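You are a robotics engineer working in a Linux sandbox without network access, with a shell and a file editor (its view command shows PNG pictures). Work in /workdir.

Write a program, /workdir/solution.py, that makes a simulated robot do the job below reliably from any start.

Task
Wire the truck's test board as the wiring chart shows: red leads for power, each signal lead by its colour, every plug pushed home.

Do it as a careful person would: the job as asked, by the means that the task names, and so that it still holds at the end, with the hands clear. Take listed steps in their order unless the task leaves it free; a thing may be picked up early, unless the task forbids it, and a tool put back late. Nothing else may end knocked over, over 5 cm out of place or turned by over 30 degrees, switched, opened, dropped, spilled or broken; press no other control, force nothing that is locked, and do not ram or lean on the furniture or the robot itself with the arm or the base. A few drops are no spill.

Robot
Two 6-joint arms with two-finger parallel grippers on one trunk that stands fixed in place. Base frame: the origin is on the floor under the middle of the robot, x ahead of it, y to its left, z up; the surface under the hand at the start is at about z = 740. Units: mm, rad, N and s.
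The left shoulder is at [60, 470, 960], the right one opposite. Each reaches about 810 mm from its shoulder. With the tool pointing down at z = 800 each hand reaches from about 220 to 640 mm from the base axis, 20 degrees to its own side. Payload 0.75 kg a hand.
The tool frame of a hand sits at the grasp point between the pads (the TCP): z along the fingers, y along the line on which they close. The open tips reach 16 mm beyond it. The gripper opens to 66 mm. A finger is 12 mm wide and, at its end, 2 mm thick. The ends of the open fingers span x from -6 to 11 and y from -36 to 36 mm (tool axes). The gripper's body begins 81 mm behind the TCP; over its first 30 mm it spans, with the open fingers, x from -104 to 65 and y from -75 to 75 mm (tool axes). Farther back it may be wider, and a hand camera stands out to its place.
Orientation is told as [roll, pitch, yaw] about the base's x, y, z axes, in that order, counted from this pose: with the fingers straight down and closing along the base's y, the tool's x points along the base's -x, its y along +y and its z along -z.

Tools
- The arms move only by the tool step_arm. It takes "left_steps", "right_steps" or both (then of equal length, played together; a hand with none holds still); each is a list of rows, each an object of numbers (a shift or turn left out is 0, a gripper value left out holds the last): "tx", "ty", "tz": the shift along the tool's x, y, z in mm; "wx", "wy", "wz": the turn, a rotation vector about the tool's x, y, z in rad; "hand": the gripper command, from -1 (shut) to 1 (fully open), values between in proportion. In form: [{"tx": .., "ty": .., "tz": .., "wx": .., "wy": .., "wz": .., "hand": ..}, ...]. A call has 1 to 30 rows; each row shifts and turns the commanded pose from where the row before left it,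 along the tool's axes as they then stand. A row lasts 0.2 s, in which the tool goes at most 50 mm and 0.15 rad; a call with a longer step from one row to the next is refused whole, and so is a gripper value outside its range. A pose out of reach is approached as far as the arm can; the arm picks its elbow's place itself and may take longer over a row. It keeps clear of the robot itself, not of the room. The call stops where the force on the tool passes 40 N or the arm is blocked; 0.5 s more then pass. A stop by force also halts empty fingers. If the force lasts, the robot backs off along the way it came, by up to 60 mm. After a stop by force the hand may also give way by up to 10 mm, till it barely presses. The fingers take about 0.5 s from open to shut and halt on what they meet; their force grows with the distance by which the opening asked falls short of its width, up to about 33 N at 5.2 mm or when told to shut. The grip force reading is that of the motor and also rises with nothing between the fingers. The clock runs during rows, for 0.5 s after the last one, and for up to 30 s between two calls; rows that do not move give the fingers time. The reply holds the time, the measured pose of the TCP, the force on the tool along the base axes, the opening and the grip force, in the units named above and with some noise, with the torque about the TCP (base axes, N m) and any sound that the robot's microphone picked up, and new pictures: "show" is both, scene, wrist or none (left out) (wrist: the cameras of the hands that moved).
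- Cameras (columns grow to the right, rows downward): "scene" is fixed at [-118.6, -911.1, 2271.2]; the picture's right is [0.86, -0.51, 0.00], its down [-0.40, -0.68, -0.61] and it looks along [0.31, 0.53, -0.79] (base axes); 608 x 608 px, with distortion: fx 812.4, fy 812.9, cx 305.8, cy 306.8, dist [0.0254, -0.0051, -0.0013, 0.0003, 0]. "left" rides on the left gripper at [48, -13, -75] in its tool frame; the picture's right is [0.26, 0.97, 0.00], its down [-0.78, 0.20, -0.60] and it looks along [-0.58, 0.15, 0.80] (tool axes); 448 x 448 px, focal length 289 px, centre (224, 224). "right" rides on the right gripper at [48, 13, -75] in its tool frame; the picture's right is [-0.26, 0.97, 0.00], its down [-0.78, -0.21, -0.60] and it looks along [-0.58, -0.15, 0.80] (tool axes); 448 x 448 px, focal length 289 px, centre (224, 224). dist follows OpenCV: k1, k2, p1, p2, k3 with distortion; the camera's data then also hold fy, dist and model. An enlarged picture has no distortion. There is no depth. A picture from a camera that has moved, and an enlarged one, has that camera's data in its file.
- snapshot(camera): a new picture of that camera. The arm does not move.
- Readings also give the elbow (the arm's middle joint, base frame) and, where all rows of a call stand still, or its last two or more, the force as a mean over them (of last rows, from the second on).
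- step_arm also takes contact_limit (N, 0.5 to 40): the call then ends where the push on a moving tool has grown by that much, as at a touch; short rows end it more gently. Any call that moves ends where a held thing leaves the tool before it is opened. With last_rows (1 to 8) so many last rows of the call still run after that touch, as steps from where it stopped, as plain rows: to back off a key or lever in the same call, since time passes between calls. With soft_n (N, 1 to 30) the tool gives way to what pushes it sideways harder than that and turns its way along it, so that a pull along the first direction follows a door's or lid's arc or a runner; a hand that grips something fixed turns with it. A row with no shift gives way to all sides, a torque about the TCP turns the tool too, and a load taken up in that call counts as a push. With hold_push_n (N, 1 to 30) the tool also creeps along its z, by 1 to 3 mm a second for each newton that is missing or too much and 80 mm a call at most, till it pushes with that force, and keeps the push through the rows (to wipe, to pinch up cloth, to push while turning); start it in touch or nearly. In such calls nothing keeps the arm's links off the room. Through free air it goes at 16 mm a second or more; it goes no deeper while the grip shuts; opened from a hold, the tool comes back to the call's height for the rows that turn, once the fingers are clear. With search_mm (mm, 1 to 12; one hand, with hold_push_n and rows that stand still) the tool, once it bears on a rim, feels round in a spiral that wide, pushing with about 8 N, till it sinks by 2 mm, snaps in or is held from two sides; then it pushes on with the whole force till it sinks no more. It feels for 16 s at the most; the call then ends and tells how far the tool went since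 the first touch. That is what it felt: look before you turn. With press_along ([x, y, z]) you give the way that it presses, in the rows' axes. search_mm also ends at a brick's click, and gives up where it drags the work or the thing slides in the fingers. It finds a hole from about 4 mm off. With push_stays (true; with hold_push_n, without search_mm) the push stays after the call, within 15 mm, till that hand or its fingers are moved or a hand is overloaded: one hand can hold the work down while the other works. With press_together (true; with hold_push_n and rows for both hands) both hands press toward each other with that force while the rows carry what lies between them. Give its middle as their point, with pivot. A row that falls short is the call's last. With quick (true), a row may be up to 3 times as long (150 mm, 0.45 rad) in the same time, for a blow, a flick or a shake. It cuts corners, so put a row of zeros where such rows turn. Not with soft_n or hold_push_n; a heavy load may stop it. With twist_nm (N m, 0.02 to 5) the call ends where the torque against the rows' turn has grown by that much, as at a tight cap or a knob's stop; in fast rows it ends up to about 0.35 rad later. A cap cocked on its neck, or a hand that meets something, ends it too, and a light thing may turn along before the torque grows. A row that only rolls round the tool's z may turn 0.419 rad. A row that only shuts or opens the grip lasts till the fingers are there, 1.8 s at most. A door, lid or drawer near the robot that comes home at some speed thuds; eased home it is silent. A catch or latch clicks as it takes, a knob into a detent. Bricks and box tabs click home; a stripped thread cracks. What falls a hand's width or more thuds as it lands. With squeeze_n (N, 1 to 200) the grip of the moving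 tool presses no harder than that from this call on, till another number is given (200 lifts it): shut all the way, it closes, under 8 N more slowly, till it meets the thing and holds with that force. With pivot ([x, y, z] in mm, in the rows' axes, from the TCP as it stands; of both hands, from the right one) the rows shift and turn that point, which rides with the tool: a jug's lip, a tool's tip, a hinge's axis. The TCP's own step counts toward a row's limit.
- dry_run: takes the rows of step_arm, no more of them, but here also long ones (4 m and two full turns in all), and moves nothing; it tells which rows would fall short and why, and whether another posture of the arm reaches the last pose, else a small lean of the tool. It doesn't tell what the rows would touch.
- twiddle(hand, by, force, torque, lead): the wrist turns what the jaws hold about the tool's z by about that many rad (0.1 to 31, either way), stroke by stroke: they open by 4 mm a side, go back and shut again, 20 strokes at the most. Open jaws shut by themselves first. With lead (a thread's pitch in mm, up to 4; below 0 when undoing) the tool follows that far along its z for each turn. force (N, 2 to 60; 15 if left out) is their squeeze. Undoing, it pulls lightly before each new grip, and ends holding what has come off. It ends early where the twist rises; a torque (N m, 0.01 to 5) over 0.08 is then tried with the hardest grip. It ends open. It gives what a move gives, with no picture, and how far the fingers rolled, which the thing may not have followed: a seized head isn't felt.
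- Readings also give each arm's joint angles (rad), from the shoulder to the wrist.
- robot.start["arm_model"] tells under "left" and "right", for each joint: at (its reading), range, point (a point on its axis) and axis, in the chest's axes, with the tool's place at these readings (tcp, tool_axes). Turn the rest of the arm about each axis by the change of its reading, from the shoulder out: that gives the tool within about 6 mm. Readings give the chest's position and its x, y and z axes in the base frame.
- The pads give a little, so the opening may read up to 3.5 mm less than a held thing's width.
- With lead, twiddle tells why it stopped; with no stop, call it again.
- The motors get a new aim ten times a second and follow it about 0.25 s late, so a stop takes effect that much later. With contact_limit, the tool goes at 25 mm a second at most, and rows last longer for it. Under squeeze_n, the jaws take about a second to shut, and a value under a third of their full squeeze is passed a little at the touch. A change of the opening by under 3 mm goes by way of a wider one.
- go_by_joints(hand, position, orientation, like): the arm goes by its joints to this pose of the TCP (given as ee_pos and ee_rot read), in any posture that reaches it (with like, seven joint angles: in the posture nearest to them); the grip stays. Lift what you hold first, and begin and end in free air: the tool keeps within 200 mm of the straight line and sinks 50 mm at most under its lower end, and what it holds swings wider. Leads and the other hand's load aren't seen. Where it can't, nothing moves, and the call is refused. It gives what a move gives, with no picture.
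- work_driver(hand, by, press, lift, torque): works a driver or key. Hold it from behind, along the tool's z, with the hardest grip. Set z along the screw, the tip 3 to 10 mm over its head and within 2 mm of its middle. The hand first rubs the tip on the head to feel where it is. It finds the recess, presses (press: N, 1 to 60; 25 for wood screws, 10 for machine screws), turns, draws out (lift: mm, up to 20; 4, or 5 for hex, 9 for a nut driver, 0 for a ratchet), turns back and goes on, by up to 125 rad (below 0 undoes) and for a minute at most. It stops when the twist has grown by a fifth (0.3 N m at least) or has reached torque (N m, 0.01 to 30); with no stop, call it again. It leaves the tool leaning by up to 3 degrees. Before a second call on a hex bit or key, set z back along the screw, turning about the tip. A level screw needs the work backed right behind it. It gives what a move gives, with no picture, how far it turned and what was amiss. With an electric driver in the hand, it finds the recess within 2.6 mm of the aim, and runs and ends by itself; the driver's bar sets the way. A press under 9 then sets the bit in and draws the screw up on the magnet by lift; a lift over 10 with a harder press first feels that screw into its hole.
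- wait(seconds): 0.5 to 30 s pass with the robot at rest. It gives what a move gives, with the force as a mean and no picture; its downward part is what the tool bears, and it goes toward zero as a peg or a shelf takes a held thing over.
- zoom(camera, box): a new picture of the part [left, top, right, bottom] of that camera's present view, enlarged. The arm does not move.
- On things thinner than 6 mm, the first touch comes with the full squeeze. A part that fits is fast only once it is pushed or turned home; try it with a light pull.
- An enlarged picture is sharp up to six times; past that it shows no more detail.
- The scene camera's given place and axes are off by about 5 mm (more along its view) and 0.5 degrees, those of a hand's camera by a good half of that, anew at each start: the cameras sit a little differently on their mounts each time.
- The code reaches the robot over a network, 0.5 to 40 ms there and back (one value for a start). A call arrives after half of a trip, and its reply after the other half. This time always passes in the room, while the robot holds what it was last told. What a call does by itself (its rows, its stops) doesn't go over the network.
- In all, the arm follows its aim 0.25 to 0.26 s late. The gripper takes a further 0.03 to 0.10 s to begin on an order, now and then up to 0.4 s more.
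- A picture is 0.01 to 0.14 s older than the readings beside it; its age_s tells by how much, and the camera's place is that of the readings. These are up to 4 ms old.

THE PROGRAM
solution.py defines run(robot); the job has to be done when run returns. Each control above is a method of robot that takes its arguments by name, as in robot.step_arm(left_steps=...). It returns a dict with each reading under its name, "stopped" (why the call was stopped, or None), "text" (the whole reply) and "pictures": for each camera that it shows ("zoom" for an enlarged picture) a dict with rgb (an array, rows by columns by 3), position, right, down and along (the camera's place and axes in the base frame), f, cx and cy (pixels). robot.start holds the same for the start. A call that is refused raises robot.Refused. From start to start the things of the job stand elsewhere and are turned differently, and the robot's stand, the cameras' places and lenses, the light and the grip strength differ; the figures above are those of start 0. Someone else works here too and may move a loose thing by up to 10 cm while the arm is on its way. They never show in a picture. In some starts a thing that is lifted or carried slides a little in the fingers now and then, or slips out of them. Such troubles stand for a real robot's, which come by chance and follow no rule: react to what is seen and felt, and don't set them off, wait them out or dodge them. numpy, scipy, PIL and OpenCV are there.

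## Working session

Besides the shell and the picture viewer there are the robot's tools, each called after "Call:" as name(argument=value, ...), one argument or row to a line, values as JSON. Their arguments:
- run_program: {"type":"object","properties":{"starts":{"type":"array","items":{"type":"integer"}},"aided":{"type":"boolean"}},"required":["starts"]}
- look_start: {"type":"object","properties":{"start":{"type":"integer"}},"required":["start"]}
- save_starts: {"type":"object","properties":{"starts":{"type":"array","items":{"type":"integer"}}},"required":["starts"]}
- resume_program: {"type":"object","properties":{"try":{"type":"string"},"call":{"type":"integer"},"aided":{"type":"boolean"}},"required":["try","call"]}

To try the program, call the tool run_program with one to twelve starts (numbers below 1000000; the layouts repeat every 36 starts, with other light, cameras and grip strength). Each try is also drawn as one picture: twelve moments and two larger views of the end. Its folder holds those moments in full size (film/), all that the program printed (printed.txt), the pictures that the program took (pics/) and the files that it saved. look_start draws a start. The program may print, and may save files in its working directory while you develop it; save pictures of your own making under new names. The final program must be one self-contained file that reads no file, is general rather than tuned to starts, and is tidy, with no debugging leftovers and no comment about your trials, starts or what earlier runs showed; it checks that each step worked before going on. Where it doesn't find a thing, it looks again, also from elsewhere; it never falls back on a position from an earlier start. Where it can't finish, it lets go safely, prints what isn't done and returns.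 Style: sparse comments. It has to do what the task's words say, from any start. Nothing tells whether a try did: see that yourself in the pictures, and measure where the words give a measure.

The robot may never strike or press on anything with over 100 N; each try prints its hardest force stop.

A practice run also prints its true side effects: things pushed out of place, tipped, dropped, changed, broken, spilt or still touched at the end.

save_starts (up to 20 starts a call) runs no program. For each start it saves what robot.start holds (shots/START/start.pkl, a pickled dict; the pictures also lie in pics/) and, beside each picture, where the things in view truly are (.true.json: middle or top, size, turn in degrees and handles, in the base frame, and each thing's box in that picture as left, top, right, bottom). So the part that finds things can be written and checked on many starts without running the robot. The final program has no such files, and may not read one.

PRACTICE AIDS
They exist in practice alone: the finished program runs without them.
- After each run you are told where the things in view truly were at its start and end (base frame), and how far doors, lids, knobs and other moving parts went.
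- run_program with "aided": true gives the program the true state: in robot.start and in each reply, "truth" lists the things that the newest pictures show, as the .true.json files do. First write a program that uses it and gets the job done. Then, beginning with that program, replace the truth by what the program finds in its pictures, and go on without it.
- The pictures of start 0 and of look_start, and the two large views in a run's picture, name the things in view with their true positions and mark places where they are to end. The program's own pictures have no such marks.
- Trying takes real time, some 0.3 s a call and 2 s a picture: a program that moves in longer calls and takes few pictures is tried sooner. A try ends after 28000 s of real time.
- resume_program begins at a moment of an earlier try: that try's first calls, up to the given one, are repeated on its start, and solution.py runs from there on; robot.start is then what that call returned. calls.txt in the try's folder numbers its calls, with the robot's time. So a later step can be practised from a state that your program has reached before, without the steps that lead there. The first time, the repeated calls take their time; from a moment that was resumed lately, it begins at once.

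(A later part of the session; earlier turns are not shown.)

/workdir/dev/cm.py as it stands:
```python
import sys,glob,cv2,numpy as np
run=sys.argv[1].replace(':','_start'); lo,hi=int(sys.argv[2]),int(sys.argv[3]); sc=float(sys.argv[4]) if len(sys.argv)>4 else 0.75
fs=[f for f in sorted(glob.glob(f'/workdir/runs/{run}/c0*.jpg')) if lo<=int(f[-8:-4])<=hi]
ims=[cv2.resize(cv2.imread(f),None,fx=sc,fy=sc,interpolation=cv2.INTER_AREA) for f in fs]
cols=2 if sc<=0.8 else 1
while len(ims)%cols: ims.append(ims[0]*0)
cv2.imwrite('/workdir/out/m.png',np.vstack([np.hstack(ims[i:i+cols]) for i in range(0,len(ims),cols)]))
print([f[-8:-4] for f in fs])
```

View /workdir/out/m.png

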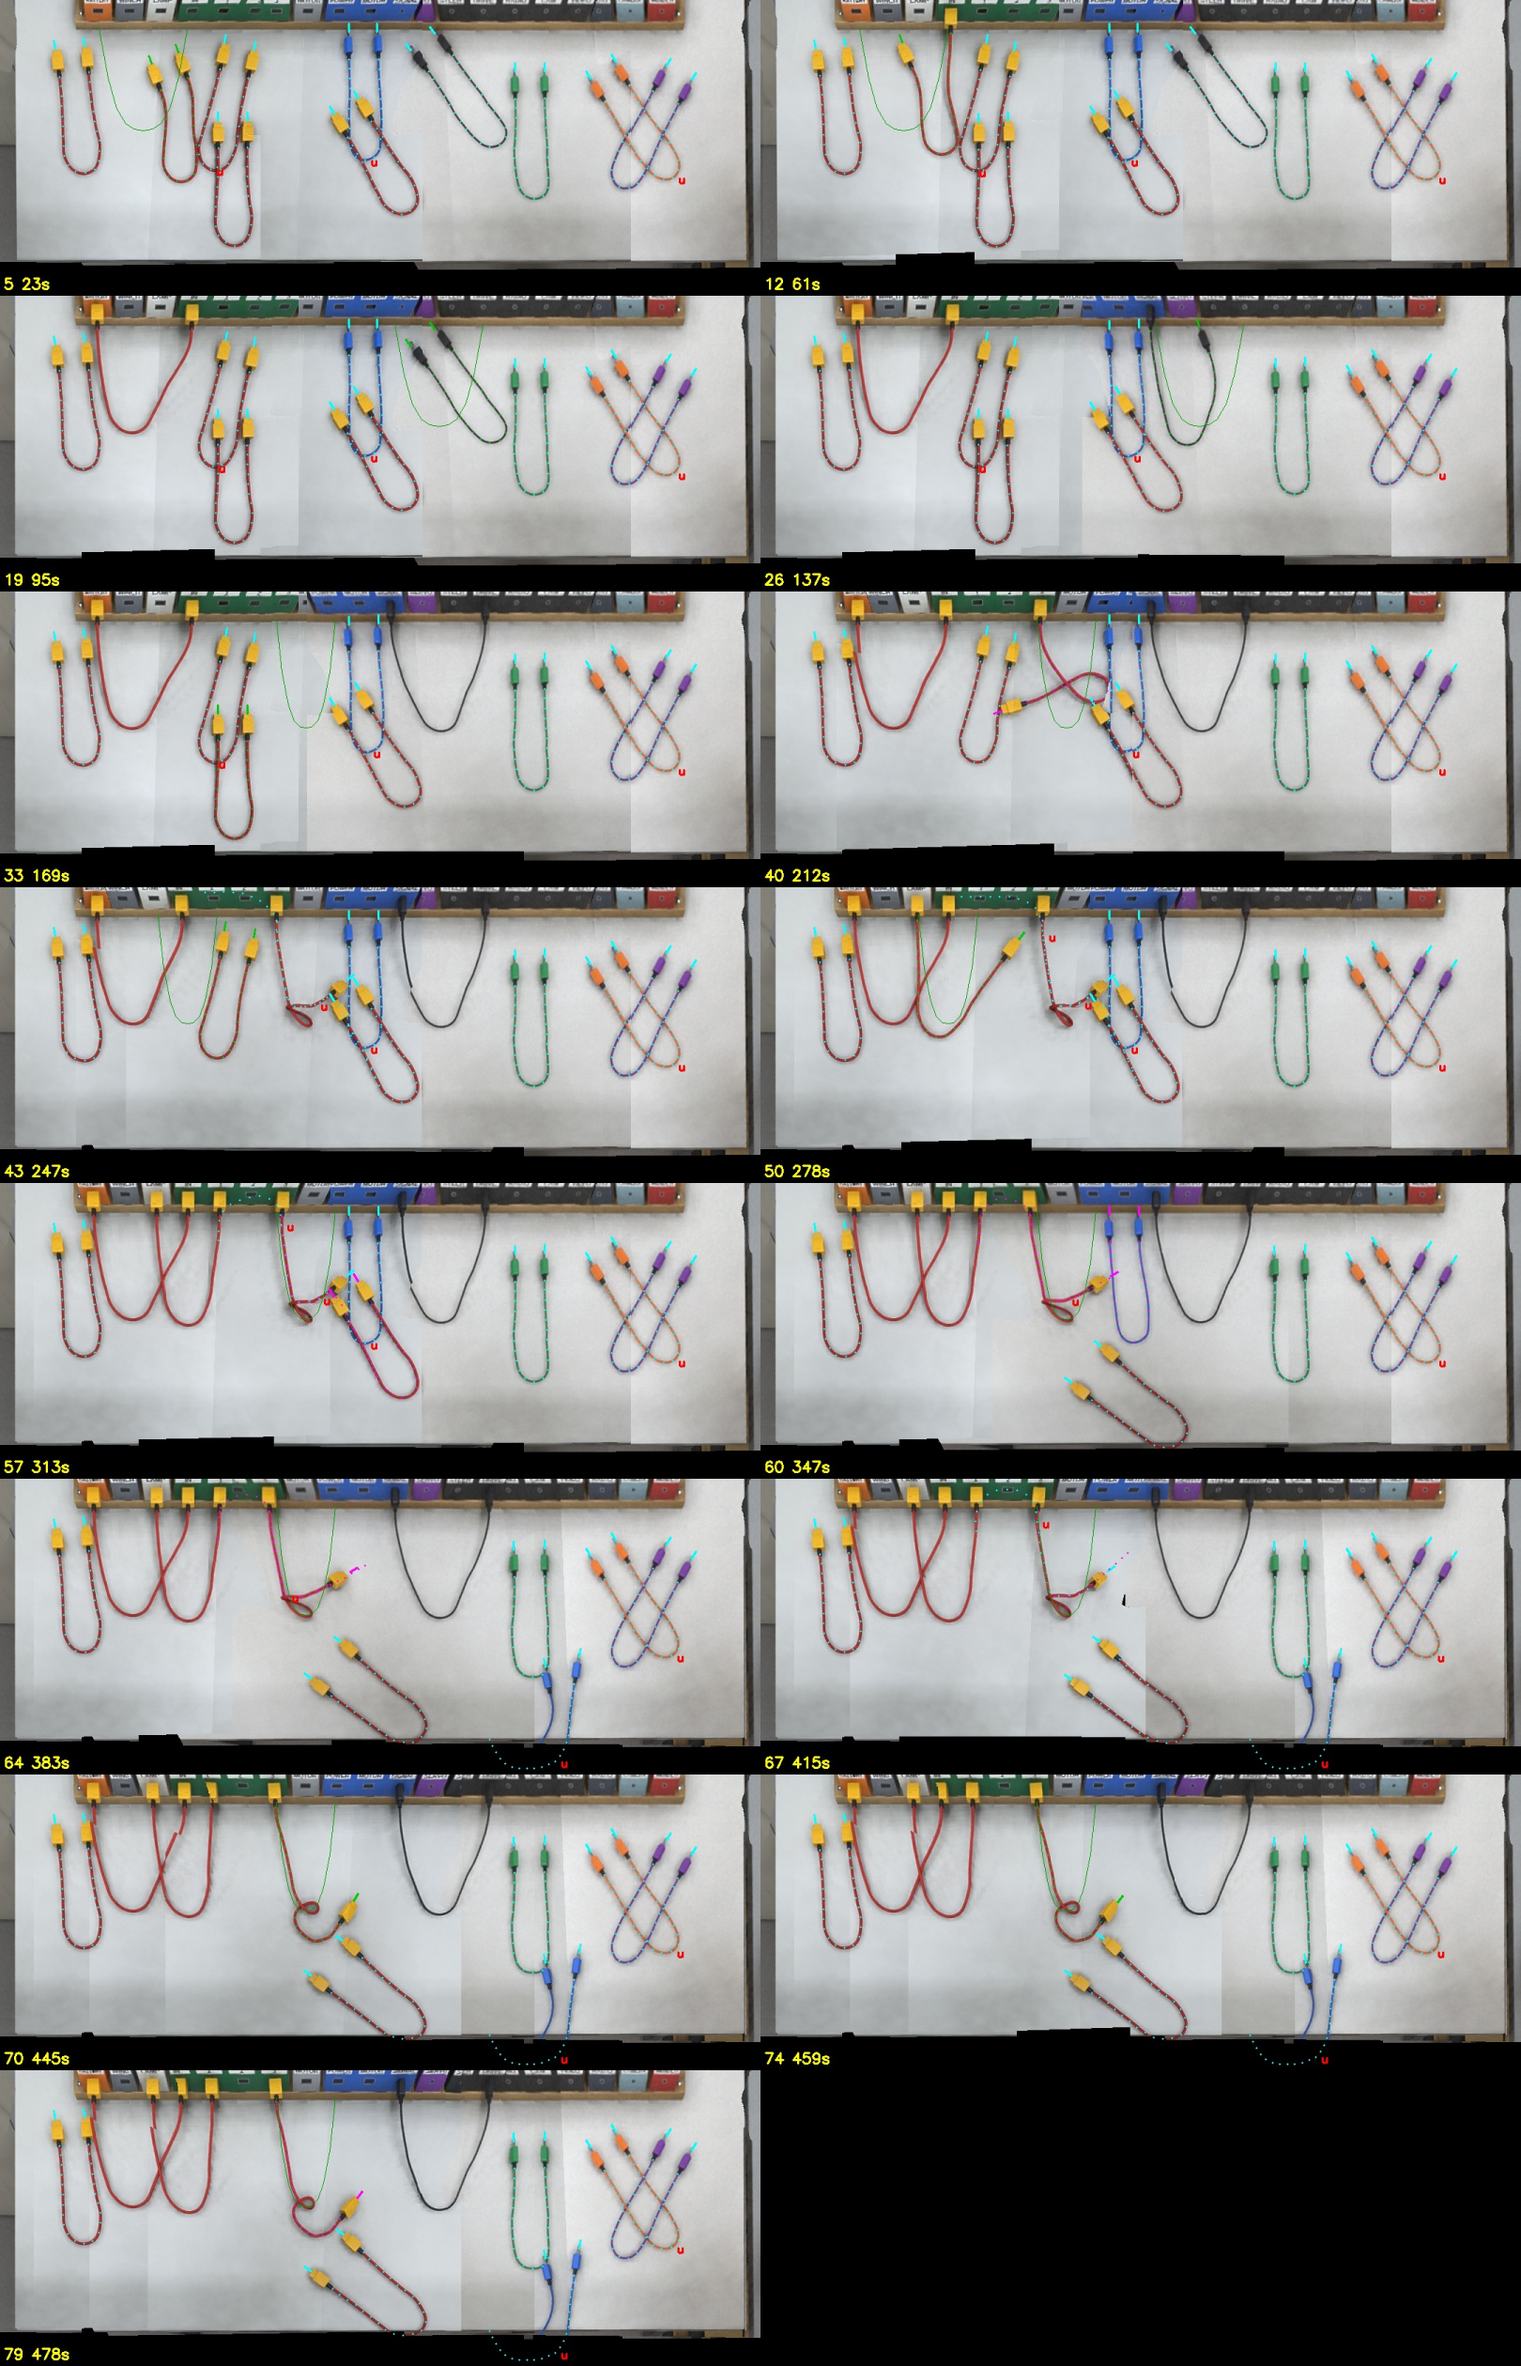

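```bash
cd /workdir; python3 dev/cm.py 020:1 192 283 0.7
```

```text
['0192', '0195', '0202', '0205', '0213', '0218', '0221', '0228', '0235', '0238', '0241', '0244', '0251', '0265', '0268', '0271', '0274', '0277', '0280', '0283']
```

View /workdir/out/m.png

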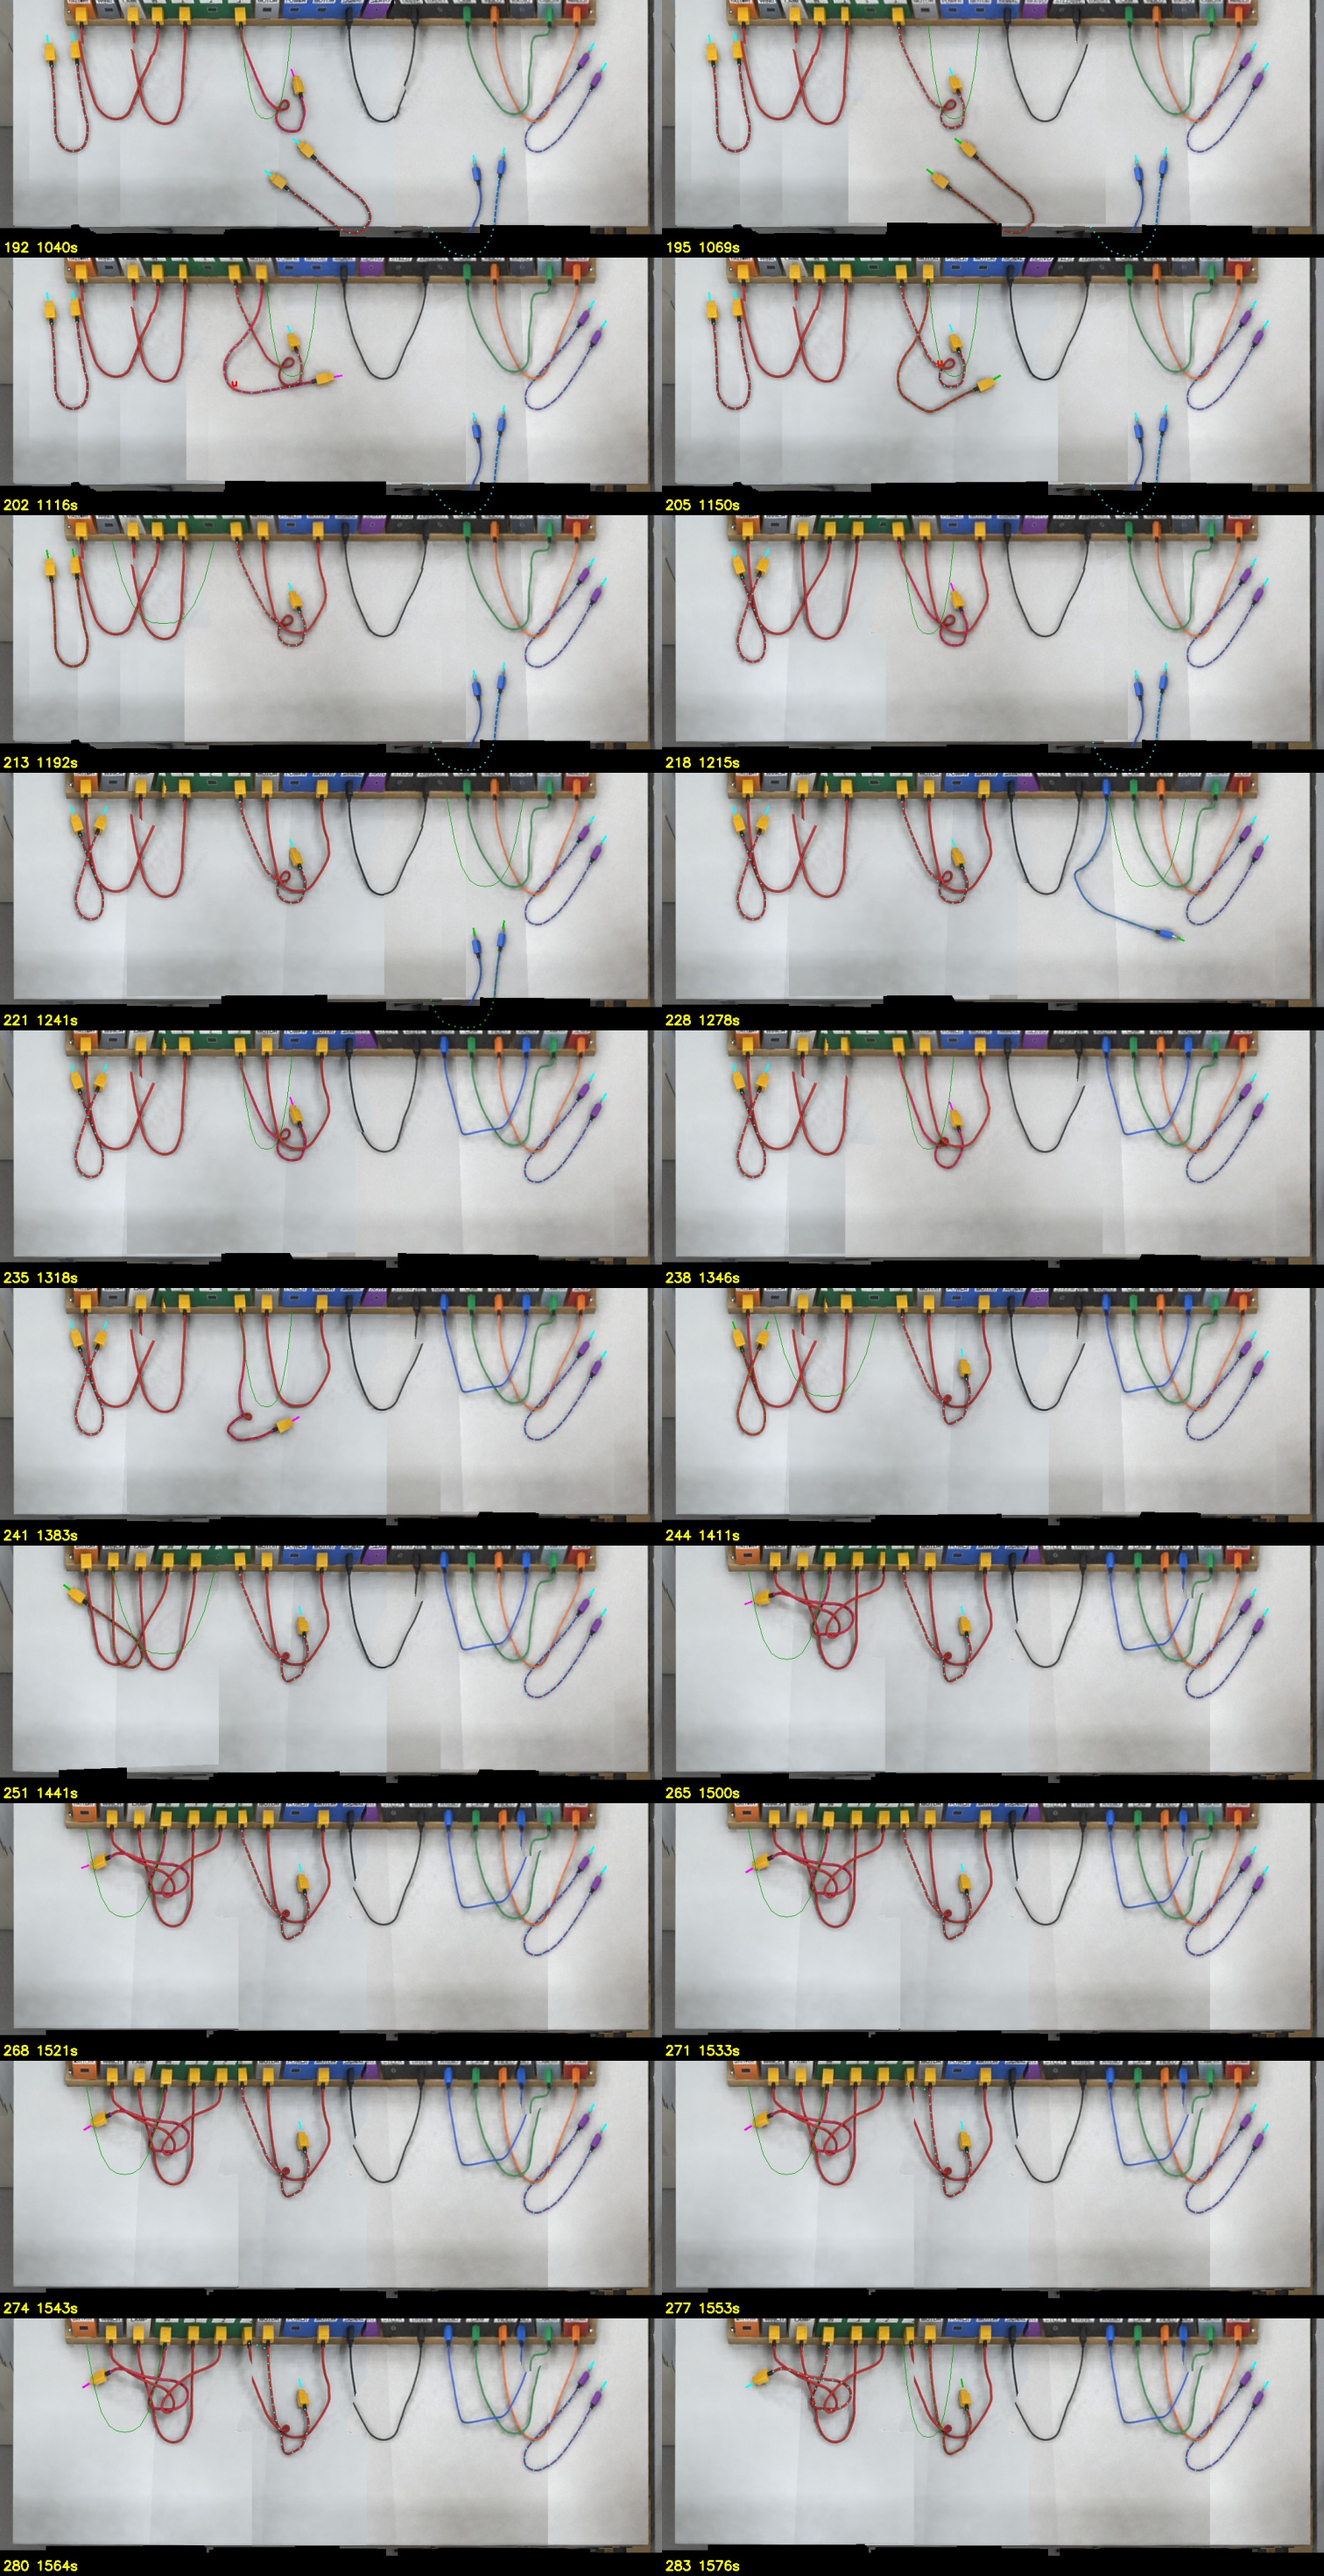

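```bash
cd /workdir; python3 dev/n.py 020:13 | sed 's/!STOP [a-z]* stopped in row [0-9]* *(*//g' | cut -c1-2200; python3 dev/cm.py 020:13 5 110 0.66
```

```text
== 020_start13
23 v5 S:yel* | 60 v8 yel6 | 104 v15 S:yel*  | 134 v18 yel8 ok2 | 184 v27 S:yel* !STOP left None ['left hand o | 220 v30 yel5 | 260 v37 yel1 | 297 v44 yel7 | 333 v51 S:yel* | 364 v54 yel9 | 396 v61 yel3 | 438 v68 yel0 | 473 v75 S:pur | 511 v79 S:bla | 550 v83 gre18 | 584 v90 gre15 | 617 v97 ora16 | 653 v104 ora19 | 690 v111 S:blu -- !BAD PINCH 0.0 | 712 v114 S:blu -- !BAD PINCH 0.0 | 733 v117 S:pur | 764 v120 blu14 | 800 v127 blu17 | 836 v134 pur12 ok2 | 888 v143 pur11 | 925 v150 S:bla* -- !BAD PINCH 0.0 | 952 v154 S:yel* !STOP right None ['right hand | 994 v158 yel4 | 1034 v165 yel2 | 1068 v172 S:bla -- !BAD PINCH 0.0 | 1098 v176 S:bla* -- !BAD PINCH 0.0 | 1128 v180 S:bla* | 1168 v184 bla10 | 1205 v191 bla13 | 1250 v201 yel6 --0 | 1262 v206 yel6 --6 !HEARD pop | 1402 v226 S:yel* !HEARD pop | 1439 v230 EMPTY 8 | 1458 v236 yel8 | 1495 v243 S:yel* !HEARD pop !HEARD pop | 1528 v247 EMPTY 7 | 1528 v247 EMPTY 9 | 1547 v253 S:yel | 1602 v263 S:yel* | 1632 v266 S:yel* | 1660 v269 yel6 --0 | 1678 v273 yel6 --0 | 1690 v277 yel6 --0 !BAD GRIP 2.0 !BAD GRIP 2.2 | 1714 v283 yel6 --6 !NOHOLE | 1845 v301 yel6 --0  !ODD | 1887 v307 yel6 ok6 | 2002 v324 S:yel* !STOP left None ['left hand o | 2034 v327 yel7 --6 !NOHOLE | 2180 v345 yel9 | 2220 v352 yel7 --6 | 2335 v369 S:yel | 2364 v372 S:yel* | 2391 v375 S:yel* | 2418 v378 S:yel* | 2445 v381 S:yel* | 2471 v384 yel7 --3 !ODD | 2558 v396 yel7 --6 | 2682 v413 S:yel* | 2711 v416 S:yel* -- !BAD PINCH 0.3 | 2737 v419 S:yel* | 2772 v422 yel7 --0 | 2786 v426 yel7 --0 | 2800 v430 yel7 --0 | 2814 v434 yel7 --0 | 2827 v438 yel7 --0 !BAD GRIP 8.2 | 2845 v443 yel7 --0 | 2858 v447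 yel7 --0 !GONE | 2866 v450 yel7 --0 | 2879 v454 yel7 --0 !GONE | 2888 v457 yel7 --0 !GONE | 2896 v460 yel7 --0 !GONE | 2904 v463 yel7 --0 !GONE | 2913 v466 S:yel* !HEARD pop | 2951 v469 EMPTY 13 | 2954 v470 EMPTY 9 | 2973 v476 bla13 --0
['0005', '0008', '0015', '0018', '0027', '0030', '0037', '0044', '0051', '0054', '0061', '0068', '0075', '0079', '0083', '0090', '0097', '0104']
```

View /workdir/out/m.png

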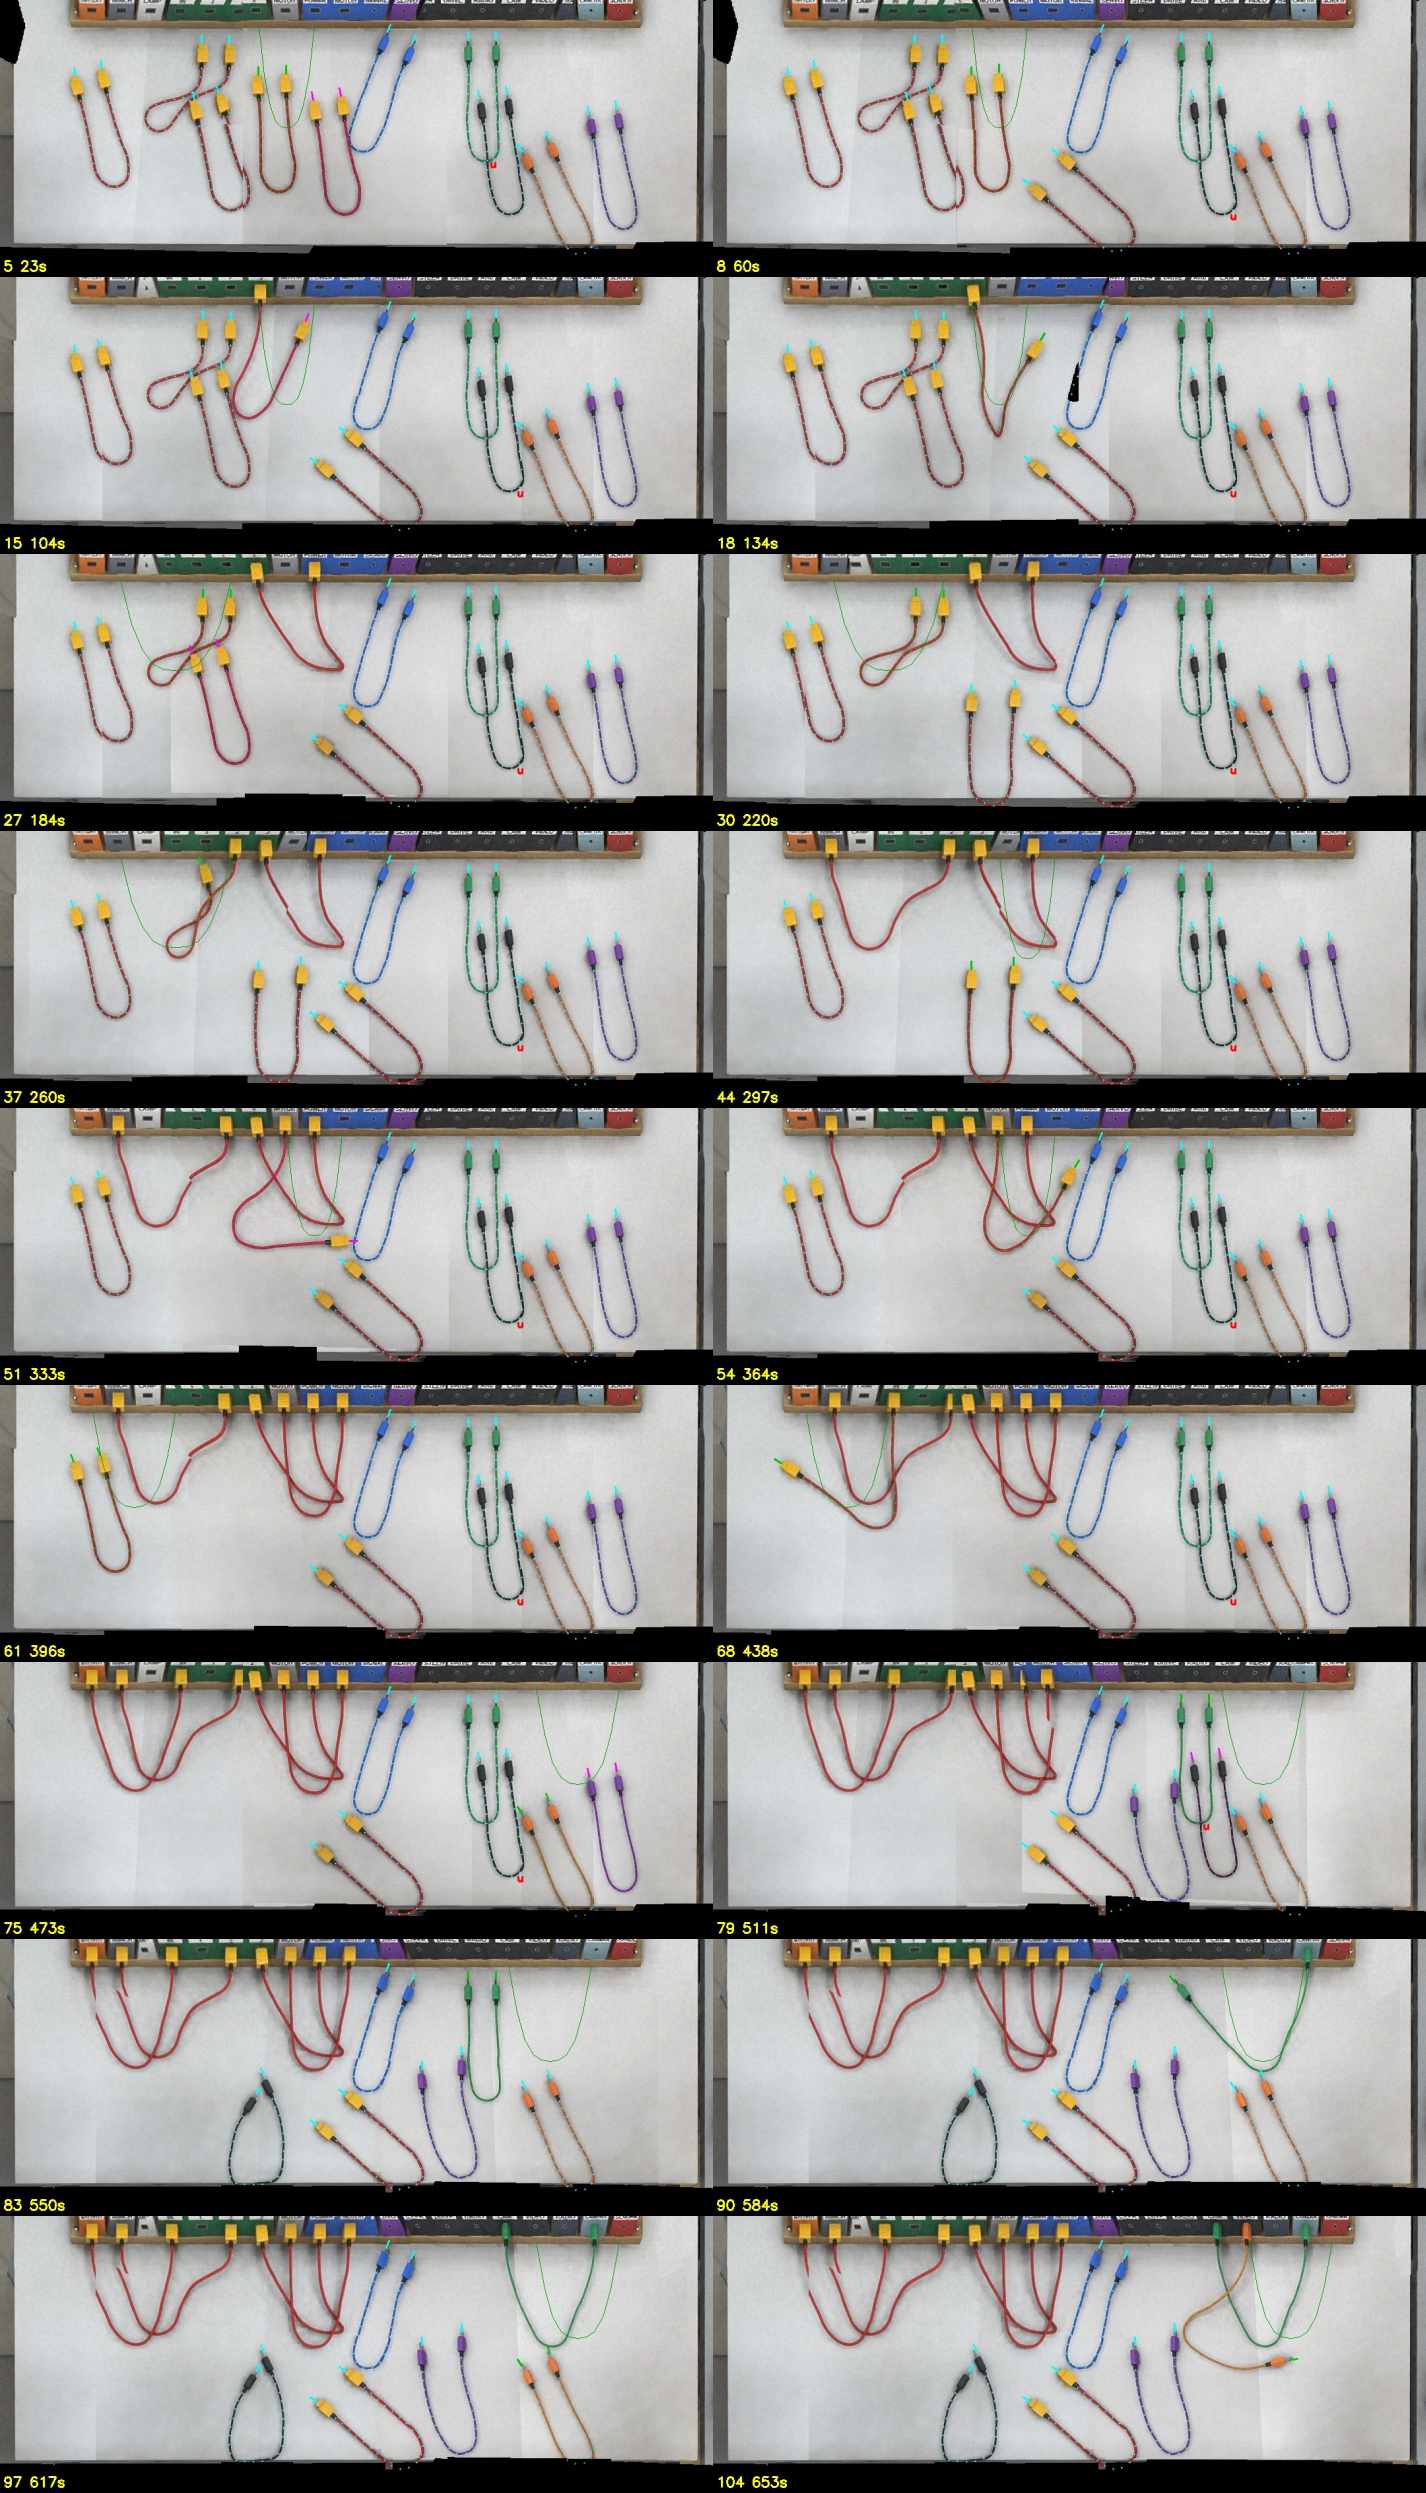

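```bash
cd /workdir; python3 dev/n.py 020:13 1235 1345 full | grep -v "sight" | cut -c1-170 | head -90; python3 dev/dv.py 020:13 199-214
```

```text
== 020_start13
1236 v196 HOME 13
1236 v197 leads
1240 v198 seat 15 0.92 [1.2 -0 0 0.7 1 0.4]
1240 v198 seat 16 0.91 [1 -0 0.1 0.2 1.6 0.5]
1240 v198 seat 17 0.92 [1.1 -0 0.2 1.5 1.6 0 ]
1240 v198 seat 18 0.93 [1.2 0 0 0.3 1.2 -0.2]
1240 v198 seat 19 0.91 [1 0.1 -0.1 4.7 1.8 -0.1]
1242 v199 seat 10 0.66 [1.4 -0.1 -0 -2.9 -0.5 0.5]
1242 v199 seat 11 0.92 [1.1 -0 0 -0.8 1.5 0.1]
1242 v199 seat 12 0.92 [0.8 -0.1 0.1 0.1 1.7 0.5]
1242 v199 seat 13 0.31 [2 0.3 -0 3.7 -0.2 1.1]
1242 v199 seat 14 0.93 [1 -0.1 0.1 -1.9 0.9 0.2]
1244 v200 seat 5 0.93 [-1.1 0.2 -0.2 2.6 -0.6 0.6]
1244 v200 seat 6 0.94 [-2.8 -1.7 -0.4 3.1 -2 7.1]
1244 v200 CREPT 6 True
1244 v200 seat 7 0.92 [0.5 0.1 -0.1 3.2 0.3 0.8]
1244 v200 seat 8 0.93 [-0.5 0.1 -0 -0.9 1.3 0.1]
1244 v200 seat 9 0.93 [0.3 0 -0 -1.4 0.1 -0.4]
1250 v201 seat 0 0.93 [0.5 0.3 -0.2 3.3 0.3 0.9]
1250 v201 seat 1 0.93 [0.2 -0.2 0 -0.3 -0.2 -0.2]
1250 v201 seat 2 0.91 [0.7 -0.1 -0.2 -2.2 -0 -0.7]
1250 v201 seat 3 0.91 [0.4 -0.3 -0.2 -3.6 1.1 -1.7]
1250 v201 seat 4 0.81 [0.4 -0.3 -0.2 -5.4 1.8 -2 ]
1250 v201 PLAN yellow 6 [-12.8 145.3] 7 deg cost inf None None
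1250 v202 leads
1252 v203 seat 0 0.92 [0.4 0.2 -0.1 3.1 0.1 0.6]
1252 v203 seat 1 0.93 [0.1 -0.2 0.1 -0.1 0 -0.2]
1252 v203 seat 2 0.93 [0.6 -0.1 -0.1 -1.6 -0.1 -0.4]
1252 v203 seat 3 0.90 [0.5 -0.3 -0.2 -4 1.1 -1.7]
1252 v203 seat 4 0.76 [0.4 -0.4 -0.2 -6.8 2.4 -2.7]
1254 v204 seat 5 0.94 [-1.2 0.3 -0.1 0.9 -1.2 -0 ]
1254 v204 seat 6 0.91 [-3 -1.9 -0.2 -3.4 -1.5 5.3]
1254 v204 CREPT 6 True
1254 v204 seat 7 0.89 [0.6 -0.4 -0.2 -3.2 0.9 -0.9]
1254 v204 seat 8 0.89 [-0.3 -0.2 -0.3 -6.4 2.9 -2.1]
1254 v204 seat 9 0.88 [0.6 -0.1 -0.2 -5.3 0.3 -0.8]
1260 v205 seat 10 0.66 [1.2 -0.1 -0 -1.9 0.3 0.7]
1260 v205 seat 11 0.91 [1.2 -0.1 0 -0.8 0.7 0.1]
1260 v205 seat 12 0.92 [1 -0.1 0.1 1.1 1.3 0.3]
1260 v205 seat 13 0.29 [1.3 0.2 -0.1 1.9 0.6 1.1]
1260 v205 seat 14 0.93 [1.1 -0.2 0.1 -2 0.6 0.1]
1262 v206 seat 15 0.92 [1.3 0 0 -0.3 0.3 0.2]
1262 v206 seat 16 0.91 [0.9 -0 0.1 0.9 1.7 0.3]
1262 v206 seat 17 0.92 [1.2 -0 0.2 2 1 0 ]
1262 v206 seat 18 0.92 [0.9 -0 0.1 -1.2 2.3 -0.2]
1262 v206 seat 19 0.90 [0.7 -0 -0 3.2 2.7 -0.3]
1262 v206 PLAN yellow 6 [-13 145.1] 5 deg cost 2.2 left lean 50 [-0.7 -0 -1.4]
1268 v207 hover [-13 145.1 -0.8] [-0.4 -4.7 6.1]
1270 v208 close 0.92 [-12.2 145.9 -1.7] [-0.1 -5.5 6.2]
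1272 v208 down [-0.3 -2.5 -1.1] [0.1 0 1.7]
1275 v208 HEARD pop
1275 v209 held 0.88 [-1.3 -0.2 18.1] [-0.2 -0.2 -0.8] [2.3 0.3 1 ] 15.0
1279 v210 held 0.88 [-1.2 -0.3 17.8] [0.1 -0.1 -0.3] [0.3 0 -0 ] 15.0
1279 v210 front [-12.3 -4.9 -6.1] crowd 0.0
1282 v210 pre [-2.8 -0.7 -0.1]
1284 v210 pre [-3.2 1.3 -3.6]
1287 v210 pre [-3.3 0.2 0.9]
1290 v210 pre [-1.5 -1.5 2.3]
1291 v210 try 0 [-1.1 -1.6 1.4] [-3.7 4.5 1.9] pop
1292 v210 push 3 [-0.5 -2.2 1.3] [-11 6.6 3 ] pop
1293 v210 push 6 [-0.4 -2 1.3] [-11.5 5.5 2.6] pop
1294 v210 push 9 [1.9 -1.2 1.6] [-7.6 0.8 -3.2] pop
1298 v212 held 0.88 [-0.7 -0.2 17.4] [0.5 0.1 -0.4] [-1.2 1.9 -1 ] 14.8
1298 v212 front [-13 -3.8 -3.9] crowd 0.0
1300 v212 pre [-2.4 0.2 -1 ]
1303 v212 pre [-3.6 1.7 -4 ]
1306 v212 pre [-2.4 -1.1 3.3]
1308 v212 pre [-2.2 -0.9 2.9]
1309 v212 try 0 [-2 -4 -0.7] [-6.8 6.7 2.8] pop
1310 v212 push 3 [-1.9 -4 -0.9] [-10.9 4.2 2.7] pop
1311 v212 push 6 [-1.9 -3.9 -1 ] [-12.7 3.6 0.4] pop
1312 v212 push 9 [-1.7 -3.9 -0.8] [-17.4 6 0.3] pop
1316 v214 held 0.85 [-0.9 -0.2 17.1] [-0.2 -0 -0.3] [-0.5 -2.9 0.1] 14.8
1316 v214 front [-12 -4.8 -1.5] crowd 0.0
1319 v214 pre [-3.3 0.3 0.8]
1322 v214 pre [-2.6 -0.6 -0.1]
1323 v214 try 0 [-1.5 -1.1 0.4] [-7.5 5.9 3.3] pop
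1324 v214 push 3 [-1.5 -1.3 0.4] [-9.5 5.1 2.2] pop
1324 v214 push 6 [-0.7 -1.1 0.5] [-7.3 -1.6 -2.6] pop
1326 v214 push 9 [-0.1 -0.9 0.6] [-9.5 0.3 -4.1] pop
1329 v216 held 0.85 [-0.7 -0.2 16.9] [0.3 0 -0.2] [-0.2 1 -0.1] 14.8
1329 v216 front [-11 -3.3 -3.9] crowd 0.0
1332 v216 pre [-4.1 -0.2 0.6]
1335 v216 pre [-3.1 -0.8 -0.6]
1338 v216 pre [-3.1 -1.4 -0.6]
1340 v216 pre [-3.3 -0.2 -2.3]
1342 v216 try 0 [-3.4 -5.3 -0.8] [-6.5 5.4 1.1] pop
```

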